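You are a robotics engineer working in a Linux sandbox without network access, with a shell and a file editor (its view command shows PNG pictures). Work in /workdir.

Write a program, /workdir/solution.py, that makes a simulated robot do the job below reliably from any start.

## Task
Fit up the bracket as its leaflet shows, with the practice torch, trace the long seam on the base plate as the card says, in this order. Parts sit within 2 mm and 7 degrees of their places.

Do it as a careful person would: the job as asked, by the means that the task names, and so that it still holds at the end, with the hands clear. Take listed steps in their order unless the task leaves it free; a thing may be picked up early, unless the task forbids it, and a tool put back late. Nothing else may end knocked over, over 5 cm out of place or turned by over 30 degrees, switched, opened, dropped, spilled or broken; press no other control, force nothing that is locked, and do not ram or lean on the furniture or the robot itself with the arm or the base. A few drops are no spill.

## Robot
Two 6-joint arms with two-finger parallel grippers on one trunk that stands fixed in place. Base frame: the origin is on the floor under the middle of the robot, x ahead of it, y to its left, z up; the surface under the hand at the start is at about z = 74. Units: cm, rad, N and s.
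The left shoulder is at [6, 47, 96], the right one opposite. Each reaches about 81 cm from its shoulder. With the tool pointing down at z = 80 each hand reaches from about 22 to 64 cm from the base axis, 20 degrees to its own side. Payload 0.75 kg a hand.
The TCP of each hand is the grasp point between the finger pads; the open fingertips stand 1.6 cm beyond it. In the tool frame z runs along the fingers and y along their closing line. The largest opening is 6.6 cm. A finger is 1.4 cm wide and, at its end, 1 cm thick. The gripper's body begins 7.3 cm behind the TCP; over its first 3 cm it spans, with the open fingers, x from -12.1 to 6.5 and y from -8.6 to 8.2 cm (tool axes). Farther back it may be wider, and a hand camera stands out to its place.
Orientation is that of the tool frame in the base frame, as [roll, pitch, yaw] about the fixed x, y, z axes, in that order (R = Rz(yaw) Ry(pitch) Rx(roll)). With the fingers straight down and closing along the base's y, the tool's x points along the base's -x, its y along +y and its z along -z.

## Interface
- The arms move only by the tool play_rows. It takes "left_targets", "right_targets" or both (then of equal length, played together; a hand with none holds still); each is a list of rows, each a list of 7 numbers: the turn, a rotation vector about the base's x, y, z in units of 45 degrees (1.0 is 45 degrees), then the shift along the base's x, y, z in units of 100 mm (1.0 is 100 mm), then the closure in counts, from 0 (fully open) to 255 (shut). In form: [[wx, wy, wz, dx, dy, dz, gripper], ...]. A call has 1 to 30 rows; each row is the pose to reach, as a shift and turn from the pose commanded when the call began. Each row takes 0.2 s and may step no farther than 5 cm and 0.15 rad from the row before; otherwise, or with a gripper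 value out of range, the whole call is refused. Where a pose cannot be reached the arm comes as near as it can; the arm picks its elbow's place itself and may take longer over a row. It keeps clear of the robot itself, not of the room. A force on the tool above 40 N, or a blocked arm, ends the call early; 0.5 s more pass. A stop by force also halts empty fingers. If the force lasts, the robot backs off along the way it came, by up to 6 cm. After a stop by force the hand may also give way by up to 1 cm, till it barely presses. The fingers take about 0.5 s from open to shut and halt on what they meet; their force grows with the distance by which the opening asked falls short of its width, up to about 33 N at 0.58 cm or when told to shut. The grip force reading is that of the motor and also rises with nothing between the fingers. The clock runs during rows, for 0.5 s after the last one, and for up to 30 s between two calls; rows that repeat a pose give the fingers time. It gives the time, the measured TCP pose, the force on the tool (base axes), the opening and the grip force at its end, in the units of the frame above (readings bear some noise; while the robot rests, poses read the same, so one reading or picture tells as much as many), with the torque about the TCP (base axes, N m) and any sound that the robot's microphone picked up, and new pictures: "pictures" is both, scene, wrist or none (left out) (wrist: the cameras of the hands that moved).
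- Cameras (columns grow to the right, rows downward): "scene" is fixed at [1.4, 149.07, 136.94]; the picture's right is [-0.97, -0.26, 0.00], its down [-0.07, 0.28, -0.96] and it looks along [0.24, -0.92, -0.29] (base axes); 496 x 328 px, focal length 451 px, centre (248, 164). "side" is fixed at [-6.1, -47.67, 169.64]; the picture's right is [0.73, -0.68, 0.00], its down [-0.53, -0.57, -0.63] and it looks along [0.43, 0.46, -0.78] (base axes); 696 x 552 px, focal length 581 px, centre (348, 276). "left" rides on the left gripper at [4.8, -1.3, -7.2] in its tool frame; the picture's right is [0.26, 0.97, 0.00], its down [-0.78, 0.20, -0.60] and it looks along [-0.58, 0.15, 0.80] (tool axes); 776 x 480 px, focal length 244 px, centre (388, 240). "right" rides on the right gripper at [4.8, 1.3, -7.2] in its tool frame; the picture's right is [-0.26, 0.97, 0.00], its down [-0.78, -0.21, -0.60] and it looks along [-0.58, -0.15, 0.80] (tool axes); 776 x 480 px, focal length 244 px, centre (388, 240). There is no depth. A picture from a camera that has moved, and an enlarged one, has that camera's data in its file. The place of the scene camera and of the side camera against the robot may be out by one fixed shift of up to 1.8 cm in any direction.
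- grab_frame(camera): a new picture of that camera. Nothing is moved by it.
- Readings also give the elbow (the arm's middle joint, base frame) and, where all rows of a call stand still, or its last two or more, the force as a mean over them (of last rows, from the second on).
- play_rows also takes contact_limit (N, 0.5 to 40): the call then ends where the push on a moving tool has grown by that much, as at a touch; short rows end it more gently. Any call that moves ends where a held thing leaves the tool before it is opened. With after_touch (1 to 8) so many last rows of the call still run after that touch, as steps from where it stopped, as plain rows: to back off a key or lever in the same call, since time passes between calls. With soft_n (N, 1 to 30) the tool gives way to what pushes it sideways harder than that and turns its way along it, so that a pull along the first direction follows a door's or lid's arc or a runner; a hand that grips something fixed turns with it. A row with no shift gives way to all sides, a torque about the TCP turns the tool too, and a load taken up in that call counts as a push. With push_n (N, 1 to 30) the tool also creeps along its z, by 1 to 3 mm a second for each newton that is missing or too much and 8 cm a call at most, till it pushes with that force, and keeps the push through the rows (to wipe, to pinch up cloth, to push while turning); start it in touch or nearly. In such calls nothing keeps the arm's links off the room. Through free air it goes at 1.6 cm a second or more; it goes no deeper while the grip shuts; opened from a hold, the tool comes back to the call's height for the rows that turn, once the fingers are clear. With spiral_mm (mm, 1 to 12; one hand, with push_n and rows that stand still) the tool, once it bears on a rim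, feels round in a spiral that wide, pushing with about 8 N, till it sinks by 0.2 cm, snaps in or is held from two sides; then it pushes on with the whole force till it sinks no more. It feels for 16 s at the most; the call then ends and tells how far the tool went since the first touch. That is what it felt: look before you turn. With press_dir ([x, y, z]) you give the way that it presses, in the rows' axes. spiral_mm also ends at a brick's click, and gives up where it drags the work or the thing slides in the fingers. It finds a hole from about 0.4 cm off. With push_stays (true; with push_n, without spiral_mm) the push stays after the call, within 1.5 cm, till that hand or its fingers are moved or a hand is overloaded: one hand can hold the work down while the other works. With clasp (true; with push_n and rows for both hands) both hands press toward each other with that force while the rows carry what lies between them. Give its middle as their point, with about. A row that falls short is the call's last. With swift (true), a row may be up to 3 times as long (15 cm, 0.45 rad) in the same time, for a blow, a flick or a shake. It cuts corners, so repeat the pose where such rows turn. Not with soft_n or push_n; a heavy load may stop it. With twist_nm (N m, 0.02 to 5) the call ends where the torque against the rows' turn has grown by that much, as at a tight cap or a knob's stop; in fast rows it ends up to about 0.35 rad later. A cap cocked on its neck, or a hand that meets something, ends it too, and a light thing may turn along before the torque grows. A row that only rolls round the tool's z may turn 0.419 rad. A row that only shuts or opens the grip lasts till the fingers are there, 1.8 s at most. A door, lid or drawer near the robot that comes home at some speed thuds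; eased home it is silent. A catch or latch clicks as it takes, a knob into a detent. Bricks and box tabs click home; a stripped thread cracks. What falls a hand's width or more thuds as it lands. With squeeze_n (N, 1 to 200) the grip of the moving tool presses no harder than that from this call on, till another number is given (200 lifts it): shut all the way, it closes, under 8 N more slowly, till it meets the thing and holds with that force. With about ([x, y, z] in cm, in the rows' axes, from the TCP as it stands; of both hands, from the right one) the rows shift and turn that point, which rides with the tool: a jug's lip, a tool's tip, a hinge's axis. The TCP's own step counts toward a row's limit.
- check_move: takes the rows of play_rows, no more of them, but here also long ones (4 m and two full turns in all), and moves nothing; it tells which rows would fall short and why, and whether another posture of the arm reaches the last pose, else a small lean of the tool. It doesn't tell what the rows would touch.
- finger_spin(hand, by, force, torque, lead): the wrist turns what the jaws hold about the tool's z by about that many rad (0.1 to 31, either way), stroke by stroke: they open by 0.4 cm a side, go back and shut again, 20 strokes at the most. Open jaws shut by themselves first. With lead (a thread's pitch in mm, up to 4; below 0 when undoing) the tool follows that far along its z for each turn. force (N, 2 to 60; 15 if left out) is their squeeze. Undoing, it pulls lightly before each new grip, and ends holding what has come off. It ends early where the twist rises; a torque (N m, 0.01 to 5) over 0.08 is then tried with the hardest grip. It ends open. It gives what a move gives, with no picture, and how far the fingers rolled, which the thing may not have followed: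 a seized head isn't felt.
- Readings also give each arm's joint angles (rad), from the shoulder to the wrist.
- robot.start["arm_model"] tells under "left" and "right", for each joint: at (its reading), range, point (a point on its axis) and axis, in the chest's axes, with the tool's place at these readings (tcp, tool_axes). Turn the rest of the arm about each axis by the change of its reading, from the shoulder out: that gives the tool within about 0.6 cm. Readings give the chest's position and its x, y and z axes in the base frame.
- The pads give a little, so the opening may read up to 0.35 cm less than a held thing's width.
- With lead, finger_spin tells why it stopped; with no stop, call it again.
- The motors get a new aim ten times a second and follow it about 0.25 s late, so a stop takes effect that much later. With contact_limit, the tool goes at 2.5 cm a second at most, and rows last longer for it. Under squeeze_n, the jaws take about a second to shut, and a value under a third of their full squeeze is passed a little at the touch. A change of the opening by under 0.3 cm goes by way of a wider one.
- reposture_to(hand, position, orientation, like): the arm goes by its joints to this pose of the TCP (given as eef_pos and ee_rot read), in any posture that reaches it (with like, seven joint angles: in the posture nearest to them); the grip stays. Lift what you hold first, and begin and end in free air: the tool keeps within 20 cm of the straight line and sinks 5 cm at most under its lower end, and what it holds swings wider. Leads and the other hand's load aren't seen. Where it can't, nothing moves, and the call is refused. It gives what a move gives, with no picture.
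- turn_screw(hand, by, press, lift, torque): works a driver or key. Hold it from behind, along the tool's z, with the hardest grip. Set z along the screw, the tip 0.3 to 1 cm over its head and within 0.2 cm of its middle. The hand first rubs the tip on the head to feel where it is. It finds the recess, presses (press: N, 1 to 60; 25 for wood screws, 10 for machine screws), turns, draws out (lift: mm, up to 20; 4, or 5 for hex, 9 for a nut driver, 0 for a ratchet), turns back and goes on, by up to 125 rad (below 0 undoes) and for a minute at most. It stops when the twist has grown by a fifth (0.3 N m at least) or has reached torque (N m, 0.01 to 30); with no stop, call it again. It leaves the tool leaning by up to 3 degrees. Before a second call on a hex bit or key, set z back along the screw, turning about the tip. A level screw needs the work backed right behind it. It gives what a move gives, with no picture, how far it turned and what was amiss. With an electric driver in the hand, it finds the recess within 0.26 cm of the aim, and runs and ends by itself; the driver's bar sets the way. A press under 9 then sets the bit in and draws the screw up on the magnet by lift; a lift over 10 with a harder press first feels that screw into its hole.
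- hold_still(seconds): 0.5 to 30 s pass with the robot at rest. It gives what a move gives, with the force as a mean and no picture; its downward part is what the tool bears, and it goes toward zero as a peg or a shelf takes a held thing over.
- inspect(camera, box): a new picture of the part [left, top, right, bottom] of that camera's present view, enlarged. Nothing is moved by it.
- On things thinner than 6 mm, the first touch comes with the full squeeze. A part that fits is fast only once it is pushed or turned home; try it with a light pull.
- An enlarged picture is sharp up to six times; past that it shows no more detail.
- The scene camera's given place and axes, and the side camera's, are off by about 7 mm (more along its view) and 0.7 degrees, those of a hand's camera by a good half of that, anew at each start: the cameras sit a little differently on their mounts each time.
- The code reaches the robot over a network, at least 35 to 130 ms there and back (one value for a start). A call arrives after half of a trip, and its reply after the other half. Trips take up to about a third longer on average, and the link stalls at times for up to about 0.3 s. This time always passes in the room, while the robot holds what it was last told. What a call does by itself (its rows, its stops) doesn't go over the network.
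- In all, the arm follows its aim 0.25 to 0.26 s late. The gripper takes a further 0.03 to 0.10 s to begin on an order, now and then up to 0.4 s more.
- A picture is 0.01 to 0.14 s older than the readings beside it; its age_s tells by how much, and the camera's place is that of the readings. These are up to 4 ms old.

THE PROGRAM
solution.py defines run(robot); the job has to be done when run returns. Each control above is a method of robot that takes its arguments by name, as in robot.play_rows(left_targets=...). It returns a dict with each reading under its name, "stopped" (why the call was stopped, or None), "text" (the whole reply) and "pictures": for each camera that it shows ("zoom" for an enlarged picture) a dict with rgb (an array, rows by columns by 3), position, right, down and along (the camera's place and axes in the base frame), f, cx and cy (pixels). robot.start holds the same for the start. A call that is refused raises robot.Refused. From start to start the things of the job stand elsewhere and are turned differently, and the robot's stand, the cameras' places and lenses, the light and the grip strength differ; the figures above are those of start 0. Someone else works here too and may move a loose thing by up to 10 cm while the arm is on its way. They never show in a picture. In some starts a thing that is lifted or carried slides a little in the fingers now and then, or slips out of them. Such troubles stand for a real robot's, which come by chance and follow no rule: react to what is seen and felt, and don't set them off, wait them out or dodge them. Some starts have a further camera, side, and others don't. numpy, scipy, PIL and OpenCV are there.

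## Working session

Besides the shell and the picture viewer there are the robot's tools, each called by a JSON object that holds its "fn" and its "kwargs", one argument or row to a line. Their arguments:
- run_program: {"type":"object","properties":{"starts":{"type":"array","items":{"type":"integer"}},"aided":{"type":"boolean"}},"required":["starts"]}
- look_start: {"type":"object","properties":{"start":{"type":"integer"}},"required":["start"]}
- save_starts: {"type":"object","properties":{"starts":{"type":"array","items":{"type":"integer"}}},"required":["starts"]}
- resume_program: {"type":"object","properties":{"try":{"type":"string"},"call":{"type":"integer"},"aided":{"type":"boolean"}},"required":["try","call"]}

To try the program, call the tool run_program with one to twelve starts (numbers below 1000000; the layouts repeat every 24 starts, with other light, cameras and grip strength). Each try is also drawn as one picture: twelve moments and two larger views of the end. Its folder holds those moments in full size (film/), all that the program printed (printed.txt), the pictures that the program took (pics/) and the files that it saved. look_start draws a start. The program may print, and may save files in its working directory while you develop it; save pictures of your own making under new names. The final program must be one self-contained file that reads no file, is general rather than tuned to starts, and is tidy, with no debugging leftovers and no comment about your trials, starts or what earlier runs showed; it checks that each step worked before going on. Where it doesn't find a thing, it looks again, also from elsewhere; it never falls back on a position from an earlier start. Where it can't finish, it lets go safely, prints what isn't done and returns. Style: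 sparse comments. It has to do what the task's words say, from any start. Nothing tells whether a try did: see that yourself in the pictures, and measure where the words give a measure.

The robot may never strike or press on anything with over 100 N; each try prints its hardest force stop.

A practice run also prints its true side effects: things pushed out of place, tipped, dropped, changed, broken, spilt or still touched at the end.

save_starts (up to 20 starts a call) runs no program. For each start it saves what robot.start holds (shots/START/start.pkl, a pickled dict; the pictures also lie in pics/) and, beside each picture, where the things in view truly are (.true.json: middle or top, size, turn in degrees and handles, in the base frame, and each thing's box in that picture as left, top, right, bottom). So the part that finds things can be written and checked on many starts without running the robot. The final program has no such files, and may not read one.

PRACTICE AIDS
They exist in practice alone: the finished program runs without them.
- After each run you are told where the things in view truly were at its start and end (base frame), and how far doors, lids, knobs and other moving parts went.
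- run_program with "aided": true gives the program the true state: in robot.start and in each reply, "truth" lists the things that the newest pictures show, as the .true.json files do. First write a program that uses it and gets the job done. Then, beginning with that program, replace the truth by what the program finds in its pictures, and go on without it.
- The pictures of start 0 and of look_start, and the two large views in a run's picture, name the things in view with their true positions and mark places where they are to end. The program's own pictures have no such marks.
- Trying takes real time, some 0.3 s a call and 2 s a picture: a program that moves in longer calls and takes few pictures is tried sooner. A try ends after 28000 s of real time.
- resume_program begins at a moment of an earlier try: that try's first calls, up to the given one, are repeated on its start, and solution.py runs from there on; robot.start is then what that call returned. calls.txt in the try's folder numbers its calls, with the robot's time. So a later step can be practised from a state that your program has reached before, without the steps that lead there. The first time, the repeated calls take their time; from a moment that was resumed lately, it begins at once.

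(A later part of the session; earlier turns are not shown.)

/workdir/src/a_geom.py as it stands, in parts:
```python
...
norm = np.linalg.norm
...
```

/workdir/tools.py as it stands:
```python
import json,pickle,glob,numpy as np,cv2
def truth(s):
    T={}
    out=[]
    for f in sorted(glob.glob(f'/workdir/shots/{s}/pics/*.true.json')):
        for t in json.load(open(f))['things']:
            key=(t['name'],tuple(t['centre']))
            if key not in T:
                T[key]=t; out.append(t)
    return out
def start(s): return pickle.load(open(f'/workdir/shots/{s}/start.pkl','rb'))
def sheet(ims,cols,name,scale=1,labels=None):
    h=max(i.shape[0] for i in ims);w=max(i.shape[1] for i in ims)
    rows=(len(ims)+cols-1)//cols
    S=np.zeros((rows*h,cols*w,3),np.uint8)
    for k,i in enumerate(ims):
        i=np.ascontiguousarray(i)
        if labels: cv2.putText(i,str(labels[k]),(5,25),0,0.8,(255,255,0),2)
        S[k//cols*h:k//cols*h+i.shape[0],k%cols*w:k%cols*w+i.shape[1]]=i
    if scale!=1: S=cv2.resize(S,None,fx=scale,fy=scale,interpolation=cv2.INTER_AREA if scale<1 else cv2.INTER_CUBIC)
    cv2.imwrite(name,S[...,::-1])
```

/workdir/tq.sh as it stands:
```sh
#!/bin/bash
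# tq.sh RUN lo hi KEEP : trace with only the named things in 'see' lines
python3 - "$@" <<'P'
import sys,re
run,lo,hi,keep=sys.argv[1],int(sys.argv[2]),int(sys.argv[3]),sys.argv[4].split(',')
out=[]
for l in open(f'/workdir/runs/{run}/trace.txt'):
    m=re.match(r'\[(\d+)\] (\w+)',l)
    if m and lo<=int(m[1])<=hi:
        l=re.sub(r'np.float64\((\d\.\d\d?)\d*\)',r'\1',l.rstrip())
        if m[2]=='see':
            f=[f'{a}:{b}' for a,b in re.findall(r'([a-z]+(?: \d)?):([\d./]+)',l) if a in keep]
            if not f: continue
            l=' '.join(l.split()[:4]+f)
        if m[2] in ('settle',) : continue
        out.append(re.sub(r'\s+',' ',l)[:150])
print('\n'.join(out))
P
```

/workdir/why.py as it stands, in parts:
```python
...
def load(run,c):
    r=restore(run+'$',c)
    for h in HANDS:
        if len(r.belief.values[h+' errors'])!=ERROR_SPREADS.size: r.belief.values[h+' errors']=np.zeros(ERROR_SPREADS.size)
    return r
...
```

```bash
cd /workdir && ./tq.sh 030_start15 47 130 base | grep -v "sink\|slide\|over\|down\|fine\|watch" | cut -c1-130 | head -50; echo; ./tq.sh 030_start15 350 605 web | grep -v "sink\|slide\|over\|down\|fine\|watch\|see\|False" | cut -c1-130
```

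```text
[47] trial pin 1 [62.79 19.94 75.95] [0.03 0.01 1. ] [0.92 0.86] True
[47] trial pin 1 [62.55 19.7 76.06] [-0.02 0.19 0.98] [0.83 0.81] True
[47] trial pin 1 [62.81 20.1 78.24] [-0.14 0.15 -0.98] [0.66 0.48] False
[47] missing [] []
[47] STEP base
[47] plan base 15.8 pick right w5.8 c3.3 z[ 0.26 0. -0.97] p[-0.44 0. 1.66] (11.8s)
[48] grip right 6.6 -> 6.62 F[1.8 1.6 0.7]
[49] travel right [32.33 -3.9 80.01] tilt 15 q[ 1.06 0.6 1.62 -0.11 0.63 0.12]
[50] see right x1.0 base:0.79/0.21
[52] see right x1.0 base:0.85/0.04
[55] grip right 0.0 -> 5.79 F[ 0.7 0.5 -0.8]
[57] see right x1.0 base:0.86/0.03
[57] plan base 10.6 pass left w5.8 c2.7 z[-0.87 0. 0.5 ] p[ 2.87 0. -0.62] (7.4s)
[59] travel right [32.13 -4.27 93.5 ] tilt 71 q[ 0.84 0.3 2.15 2.16 0.7 -2.55]
[60] grip left 6.6 -> 6.58 F[ 0.5 -0.1 -0.8]
[63] travel left [33.56 2.84 96.76] tilt 64 q[-0.73 0.35 1.8 -1.38 0.87 -1.2 ]
[65] see right x1.0 base:0.87/0.02
[65] see left x1.2 base:0.78/0.25
[68] see left x1.1 base:0.80/0.02
[68] see right x1.0 base:0.87/0.00
[71] grip left 0.0 -> 5.79 F[1.1 0.5 0.2]
[74] grip right 7.4 -> 6.58 F[-0.4 -0.3 0.2]
[77] see right x1.0 base:0.92/0.05
[77] plan base 5.8 pass right w5.8 c2.3 z[-0.5 0. -0.87] p[-0.63 0. 0.7 ] (2.7s)
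[79] travel right [ 32.98 -39.54 110.17] tilt 19 q[ 0.25 -0.45 1.9 0. 1.35 0. ]
[80] travel left [32.8 -0.73 95.02] tilt 65 q[-0.79 0.45 1.74 -1.45 0.81 -1.17]
[81] grip right 6.6 -> 6.58 F[-1. 0.3 0.2]
[83] travel right [31.84 -5.3 96.37] tilt 25 q[ 0.95 0.25 1.62 0.19 0.87 -0.57]
[85] see right x1.0 base:0.93/0.10
[88] see right x1.0 base:0.92/0.02
[90] grip right 0.0 -> 5.8 F[-0.9 -0.2 0.9]
[93] grip left 7.4 -> 6.56 F[-1. 1.2 0.2]
[96] see right x1.0 base:0.87/0.04
[96] see left x1.1 base:0.84/0.06
[96] plan base 1.5 finish right w5.8 cinf z[-0.5 0. -0.87] p[-0.59 0. 0.66]
[98] travel left [ 33.39 39.95 110.39] tilt 17 q[-0.25 -0.45 1.9 0. 1.35 0. ]
[99] SOUND heard: thud
[99] STOP stopped in row 12 (right hand): the held thing left the tool; the commanded pose is now the measured one
[99] TROUBLE Lost('base')
[100] travel left [ 23. 8.63 114.88] tilt 24 q[-1.32 0.04 1.29 0.35 1.48 -0.56]
[101] grip right 6.6 -> 6.58 F[-0.8 0. -1.5]
[103] travel right [ 24.2 -18.23 114.3 ] tilt 21 q[ 1.2 -0.19 1.54 -0.38 1.53 0.66]
[127] trial gusset [44.91 24.14 74.98] [-0. -0. 1.] [0.77 0.69] True
[127] trial gusset [44.78 24.01 75.16] [ 0. -0. 1.] [0.42 0.2 ] False
[127] search base [([36.0, 3.0], 0.82), ([36.0, 2.0], 0.74), ([36.0, 3.0], 0.73), ([36.0, 2.0], 0.73), ([34.0, 2.0], 0.51)]
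[129] see left x2.8 base:0.73/0.11
[129] see right x3.0 base:0.84/0.17
[129] trial base [36.49 2.63 74.63] [ 0.05 -0.02 -1. ] [0.84 0.73] True
[129] see left x2.8 base:0.59/0.13
[129] see right x3.0 base:0.71/0.11

[350] seated [ 0. -0. -0. -0.02 -0.05 0.09]
[350] STEP web
[350] plan web 4.8 pick left w0.5 c2.5 z[ 0.87 0. -0.5 ] p[-6.31 0. 4.81]
[351] grip left 2.1 -> 2.08 F[ 1.4 -0.2 -0.5]
[354] travel left [55.68 30.15 81.85] tilt 60 q[ 0. 0.83 1.47 -1.12 1.19 -0.93]
[359] grip left 0.0 -> 0.5 F[-2.9 -0.7 0.1]
[361] plan web 2.2 finish left w0.5 cinf z[ 0.86 -0. -0.51] p[-6.31 0. 4.84]
[363] travel right [ 32.79 -39.39 110.13] tilt 19 q[ 0.25 -0.45 1.9 0. 1.35 0. ]
[364] STOP stopped in row 8 (left hand): the held thing left the tool; the commanded pose is now the measured one
[364] TROUBLE Lost('web')
[365] grip left 6.6 -> 6.58 F[ 2.7 -0.9 -0.7]
[368] travel left [ 22.89 8.62 115.28] tilt 25 q[-1.33 0.04 1.28 0.35 1.49 -0.58]
[369] grip right 6.6 -> 6.6 F[-1.2 -1.3 -0.4]
[370] travel right [ 24.25 -18.36 114.08] tilt 21 q[ 1.2 -0.2 1.55 -0.38 1.53 0.65]
[392] search web [([69.0, -67.0], 0.54), ([67.0, -66.0], 0.53), ([74.0, 18.0], 0.53), ([68.0, -66.0], 0.53), ([68.0, -66.0], 0.51)
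[394] trial web [ 67.35 -66.05 76.64] [-0.21 -0.98 -0.06] [0.46 0.44] True
[394] trial web [ 68.23 -66.16 75.93] [-0.1 -0.98 -0.16] [0.51 0.4 ] True
[398] trial web [ 65.36 -64.87 78.28] [-0.04 -0.78 -0.63] [0.53 0.46] True
[398] missing ['web'] []
[404] search web [([76.0, 20.0], 0.52), ([64.0, 23.0], 0.51), ([71.0, 2.0], 0.46), ([71.0, 22.0], 0.45), ([58.0, 23.0], 0.44)]
[410] missing ['web'] []
[411] travel left [ 26.57 24.47 111.85] tilt 23 q[-1.07 -0.36 1.8 0.35 1.42 -0.69]
[412] travel right [ 30.4 -3.95 111.79] tilt 26 q[ 1.17 0.24 1.12 -0.3 1.38 0.29]
[414] search web [([64.0, 23.0], 0.78), ([64.0, 23.0], 0.77), ([58.0, 23.0], 0.75), ([58.0, 24.0], 0.73), ([62.0, 22.0], 0.69)]
[416] trial web [57.66 23.38 75.25] [-0.03 0.99 -0.12] [0.75 0.6 ] True
[416] trial web [57.97 23.35 75.39] [-0.02 0.98 -0.19] [0.69 0.62] True
[416] trial web [57.66 23.38 75.25] [ 0.03 -0.99 -0.12] [0.75 0.59] True
[416] trial web [63.82 22.67 74.26] [-0.02 -0.98 0.19] [0.71 0.64] True
[416] missing [] []
[416] STEP web
[416] plan web 14.7 pick left w6.0 c5.1 z[-0.5 -0.87 0. ] p[0.33 1.77 3. ] (2.6s)
[417] grip left 6.6 -> 6.58 F[ 0.1 0.2 -0.5]
[419] travel left [61.44 25.38 80.14] tilt 32 q[-0.2 1.11 0.7 -0.53 1.39 1.53]
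[430] grip left 0.0 -> 0.0 F[-7.8 1.4 0.5]
[432] grip left 6.6 -> 6.59 F[ 1.1 -0.6 0.4]
[433] TROUBLE Trouble('the left hand missed the web')
[435] travel right [ 32.7 -39.37 110.02] tilt 19 q[ 0.25 -0.45 1.9 0. 1.35 0. ]
[437] travel left [ 22.97 8.65 114.82] tilt 24 q[-1.33 0.04 1.28 0.35 1.49 -0.59]
[438] travel right [ 24.31 -18.48 114.11] tilt 21 q[ 1.2 -0.2 1.55 -0.37 1.54 0.65]
[462] search web [([67.0, -69.0], 0.63), ([68.0, -66.0], 0.57), ([69.0, -67.0], 0.57), ([68.0, -67.0], 0.56), ([68.0, -66.0], 0.55
[464] trial web [ 69.11 -65.07 75.65] [ 0.17 -0.79 0.59] [0.56 0.33] True
[466] trial web [ 67.53 -65.16 76.38] [ 0.1 0.98 -0.16] [0.53 0.39] True
[466] trial web [ 68.13 -65.99 75.91] [-0.1 -0.98 -0.15] [0.53 0.4 ] True
[466] trial web [ 68.44 -66.5 75.65] [ 0.09 0.98 -0.16] [0.53 0.39] True
[468] missing ['web'] []
[474] search web [([65.0, 23.0], 0.68), ([59.0, 23.0], 0.66), ([59.0, 23.0], 0.66), ([65.0, 23.0], 0.65), ([65.0, 24.0], 0.56)]
[476] trial web [59.32 22.92 74.13] [ 0. -1. -0.] [0.8 0.67] True
[476] trial web [59.32 22.92 74.14] [-0. 1. -0.] [0.79 0.67] True
[476] trial web [65.31 22.55 74.12] [0. 1. 0.] [0.74 0.63] True
[476] trial web [65.31 22.55 74.12] [-0. -1. 0.] [0.74 0.63] True
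[476] missing [] []
[476] STEP web
[476] plan web inf finish left w0.5 c3.8 z[1. 0. 0.] p[-6.75 0. -0.1 ]
[476] plan web inf finish left w0.5 c3.8 z[1. 0. 0.] p[-6.75 0. -0.1 ]
[476] shove web left [0.93 4.76 0.31] 7.878122387417646
[477] grip left 1.0 -> 0.98 F[ 0.9 -0.7 -0.8]
[479] travel right [ 32.45 -39.48 110.13] tilt 19 q[ 0.25 -0.45 1.9 0. 1.35 0. ]
[480] travel left [62.22 22.75 79.2 ] tilt 20 q[-0.47 0.89 1.1 0.25 0.81 2.52]
[490] shoved [-0.2 -1.15 -0.14] [-3. -3.6 9.7] [[ 0.24 -0. 0.97 60.31]
[494] plan web inf finish left w0.5 c3.8 z[1. 0. 0.] p[-6.75 0. -0.1 ]
[494] plan web inf finish left w0.5 c3.8 z[1. 0. 0.] p[-6.75 0. -0.1 ]
[494] shove web left [1.6 7.88 0.31] 5.66325769972907
[495] grip left 1.0 -> 1.05 F[-1.3 1. -1.1]
[498] travel left [62.95 27.83 79.87] tilt 20 q[-0.34 0.79 1.28 0.04 0.68 -0.02]
[499] TROUBLE Lost('web')
[500] grip left 6.6 -> 6.62 F[-1.5 0. 0.2]
[502] travel left [ 22.98 8.57 115.26] tilt 25 q[-1.34 0.04 1.28 0.36 1.49 -0.6 ]
[503] travel right [ 24.27 -18.44 114.14] tilt 22 q[ 1.2 -0.2 1.55 -0.37 1.54 0.64]
[527] search web [([71.0, 18.0], 0.57), ([68.0, -67.0], 0.53), ([66.0, -65.0], 0.52), ([68.0, -66.0], 0.52), ([62.0, -21.0], 0.51)
[531] trial web [ 68.18 -66.62 75.85] [-0.09 -0.98 -0.17] [0.52 0.35] True
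[531] trial web [ 67.21 -66.3 76.53] [-0.18 -0.98 -0.09] [0.46 0.43] True
[531] trial web [ 68.2 -66.77 75.81] [ 0.11 0.98 -0.15] [0.52 0.37] True
[533] missing ['web'] []
[539] search web [([60.0, 24.0], 0.65), ([66.0, 23.0], 0.64), ([60.0, 23.0], 0.6), ([66.0, 23.0], 0.57), ([70.0, 24.0], 0.54)]
[541] trial web [59.67 23.49 74.19] [ 0. 1. -0.] [0.74 0.7 ] True
[541] trial web [65.66 23.11 74.19] [-0. 1. -0.] [0.66 0.63] True
[541] trial web [59.67 23.49 74.19] [-0. -1. -0.] [0.74 0.68] True
[541] trial web [65.66 23.11 74.19] [ 0. -1. -0.] [0.66 0.63] True
[541] missing [] []
[541] STEP web
[541] plan web inf finish left w0.5 c3.8 z[1. 0. 0.] p[-6.75 0. -0.1 ]
[541] plan web inf finish left w0.5 c3.8 z[1. 0. 0.] p[-6.75 0. -0.1 ]
[541] shove web left [0.72 8.3 0.1 ] 7.707304630290601
[542] grip left 1.0 -> 1.0 F[ 0.8 -0.6 0.3]
[544] travel left [62.63 23.43 79.31] tilt 20 q[-0.46 0.88 1.12 0.25 0.81 2.53]
[554] shoved [ 0.12 -1.02 -0.04] [ 1.9 -4.9 8.1] [[-0.03 0. 1. 60.38]
[558] TROUBLE Lost('web')
[559] grip left 6.6 -> 6.61 F[-0.4 0.9 0.1]
[561] travel right [ 32.57 -39.12 109.9 ] tilt 19 q[ 0.25 -0.45 1.9 0. 1.35 0. ]
[563] travel left [ 23.06 8.74 115. ] tilt 24 q[-1.34 0.04 1.28 0.36 1.5 -0.6 ]
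[564] travel right [ 24.01 -18.41 114.03] tilt 21 q[ 1.2 -0.2 1.55 -0.37 1.54 0.64]
[586] hunt right ['leaflet'] [0.84]
[588] search web [([67.0, -62.0], 0.58), ([64.0, -62.0], 0.57), ([71.0, 16.0], 0.57), ([74.0, 18.0], 0.56), ([68.0, -67.0], 0.54)]
[590] trial web [ 63.78 -62.13 79.29] [ 0.31 -0.73 -0.61] [0.54 0.46] True
[590] trial web [ 66.85 -66.87 76.72] [-0.39 -0.77 0.5 ] [0.7 0.51] True
[590] missing [] []
[590] STEP web
[590] plan web 8.2 pick right w0.5 c2.2 z[-0. 0. -1.] p[3. 0. 5.55] (2.9s)
[591] grip right 2.1 -> 2.12 F[0.5 1.2 0.6]
[594] travel right [ 62.66 -58.4 80.17] tilt 59 q[ 0.06 0.8 1.61 -1.8 0.67 -2.92] (1.2s)
[595] hunt right ['web'] None
[598] hunt right ['web'] None
[601] grip right 0.0 -> 0.03 F[ 0.5 -0.1 -1.4]
[603] grip right 2.1 -> 2.1 F[-2.6 0.5 0.3]
[604] TROUBLE Trouble('the right hand missed the web')
[605] travel left [ 22.92 8.64 114.8 ] tilt 25 q[-1.34 0.04 1.28 0.36 1.5 -0.6 ]
```

```bash
cd /workdir && cat > slips.py <<'E'
from dv import *
import sys,re
for d in sorted(sum((glob.glob(f'runs/{a}*') for a in sys.argv[1:]),[])):
    if not os.path.exists(d+'/log.pkl'): continue
    L=pickle.load(open(d+'/log.pkl','rb'))
    for i,(n,kw,r) in enumerate(L):
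        if r.get('stopped') and 'left the tool' in r['stopped']:
            h='left' if '(left' in r['stopped'] else 'right';row=int(r['stopped'].split('row ')[1].split()[0])
            rows=np.array(kw[h+'_targets']);prev=[x[2] for x in L[:i] if 'clock' in x[2] and h+'_width' in x[2]]
            g=max(k for k,x in enumerate(prev) if x[h+'_grasp_force']<5)
            st=np.diff(np.vstack([np.zeros(7),rows]),axis=0)[:row]
            print(d[5:],i,h,'row',row,'of',len(rows),'since grip',round(r['clock']-prev[g+1]['clock'],1),'w',prev[-1][h+'_width'],'->',r[h+'_width'],'F',prev[-1][h+'_grasp_force'],'->',r[h+'_grasp_force'],'pos',prev[-1][h+'_eef_pos'],'->',r[h+'_eef_pos'],'grip at',prev[g+1][h+'_eef_pos'])
            print('    cm/row',(norm(st[:,3:6],axis=1)*10).round(1),'rad',(norm(st[:,:3],axis=1)*.785).round(2))
E
python3 slips.py 01 02 03; python3 - <<'E'
import pickle
L=pickle.load(open('/workdir/runs/030_start15/log.pkl','rb'));print(L[364][2]['text'])
E
```

```text
Traceback (most recent call last):
  File "/workdir/slips.py", line 6, in <module>
    for i,(n,kw,r) in enumerate(L):
          ^^^^^^^^
ValueError: too many values to unpack (expected 3)
Traceback (most recent call last):
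  File "<stdin>", line 2, in <module>
FileNotFoundError: [Errno 2] No such file or directory: '/workdir/runs/030_start15/log.pkl'
```

```bash
cd /workdir && ls -la runs/0[23]*/log.pkl | awk '{print $5/1e6, $9}' | tr '\n' ';'; echo; du -sh runs; df -h . | tail -1; python3 slips.py 017 018 019 02 03; grep -l "left the tool" runs/*/trace.txt; head -5 runs/030_start15/calls.txt; sed -n 362,367p runs/030_start15/calls.txt | cut -c1-400
```

```text
13.4276 runs/020_start22/log.pkl;16.4241 runs/021_start22/log.pkl;19.9957 runs/022_start22/log.pkl;19.7604 runs/023_start22/log.pkl;2.6222 runs/024_start0/log.pkl;2.54671 runs/024_start1/log.pkl;2.41957 runs/024_start10/log.pkl;2.35567 runs/024_start11/log.pkl;2.34643 runs/024_start2/log.pkl;2.50383 runs/024_start3/log.pkl;2.44349 runs/024_start4/log.pkl;2.5875 runs/024_start5/log.pkl;2.59943 runs/024_start6/log.pkl;2.23801 runs/024_start7/log.pkl;2.57077 runs/024_start8/log.pkl;2.43732 runs/024_start9/log.pkl;6.30274 runs/025_start12/log.pkl;4.71556 runs/025_start14/log.pkl;5.16334 runs/025_start15/log.pkl;8.72555 runs/025_start17/log.pkl;4.74127 runs/025_start19/log.pkl;4.10028 runs/025_start20/log.pkl;5.2197 runs/025_start23/log.pkl;6.84785 runs/025_start5/log.pkl;25.8625 runs/026_start10/log.pkl;27.3543 runs/026_start22/log.pkl;33.3656 runs/026_start7/log.pkl;31.962 runs/027_start11/log.pkl;36.5129 runs/027_start6/log.pkl;34.6926 runs/027_start8/log.pkl;36.6195 runs/028_start0/log.pkl;33.0022 runs/028_start1/log.pkl;26.4666 runs/028_start3/log.pkl;30.9463 runs/028_start4/log.pkl;27.6353 runs/029_start5/log.pkl;31.808 runs/030_start14/log.pkl;40.2172 runs/030_start16/log.pkl;
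2.1G	runs
/dev/vda        252G  3.6G   78G   5% /
029_start5 383 right row 9 of 21 since grip 5.5 w 5.14 -> 0.01 F 33.3 -> 16.9 pos [46.66, 10.44, 81.75] -> [47.69, 5.87, 90.2] grip at [46.69, 10.44, 78.48]
    cm/row [2.6 1.  1.3 1.4 1.5 1.7 1.7 1.7 1.9] rad [0.03 0.01 0.02 0.02 0.02 0.02 0.02 0.02 0.03]
030_start16 156 right row 16 of 17 since grip 8.3 w 1.67 -> 0.0 F 25.0 -> 19.6 pos [29.95, 1.04, 81.61] -> [42.53, -8.42, 88.04] grip at [30.03, 0.97, 78.64]
    cm/row [2.4 1.2 1.6 1.8 1.8 1.6 2.3 3.3 2.3 2.2 2.2 2.2 2.2 2.2 2.1 2.1] rad [0.03 0.   0.   0.   0.   0.01 0.07 0.08 0.07 0.07 0.07 0.07 0.07 0.07 0.07 0.07]
runs/016_start46/trace.txt
runs/016_start70/trace.txt
runs/027_start4/trace.txt
runs/028_start5/trace.txt
runs/030_start13/trace.txt
runs/030_start15/trace.txt
runs/030_start16/trace.txt
1 1.1 s reposture_to
2 5.1 s play_rows
3 9.1 s play_rows
4 9.2 s grab_frame
5 9.3 s inspect
362 848.1 s play_rows
363 852.8 s play_rows
364 855.0 s play_rows
365 858.1 s play_rows
366 859.0 s reposture_to
367 863.4 s play_rows
```

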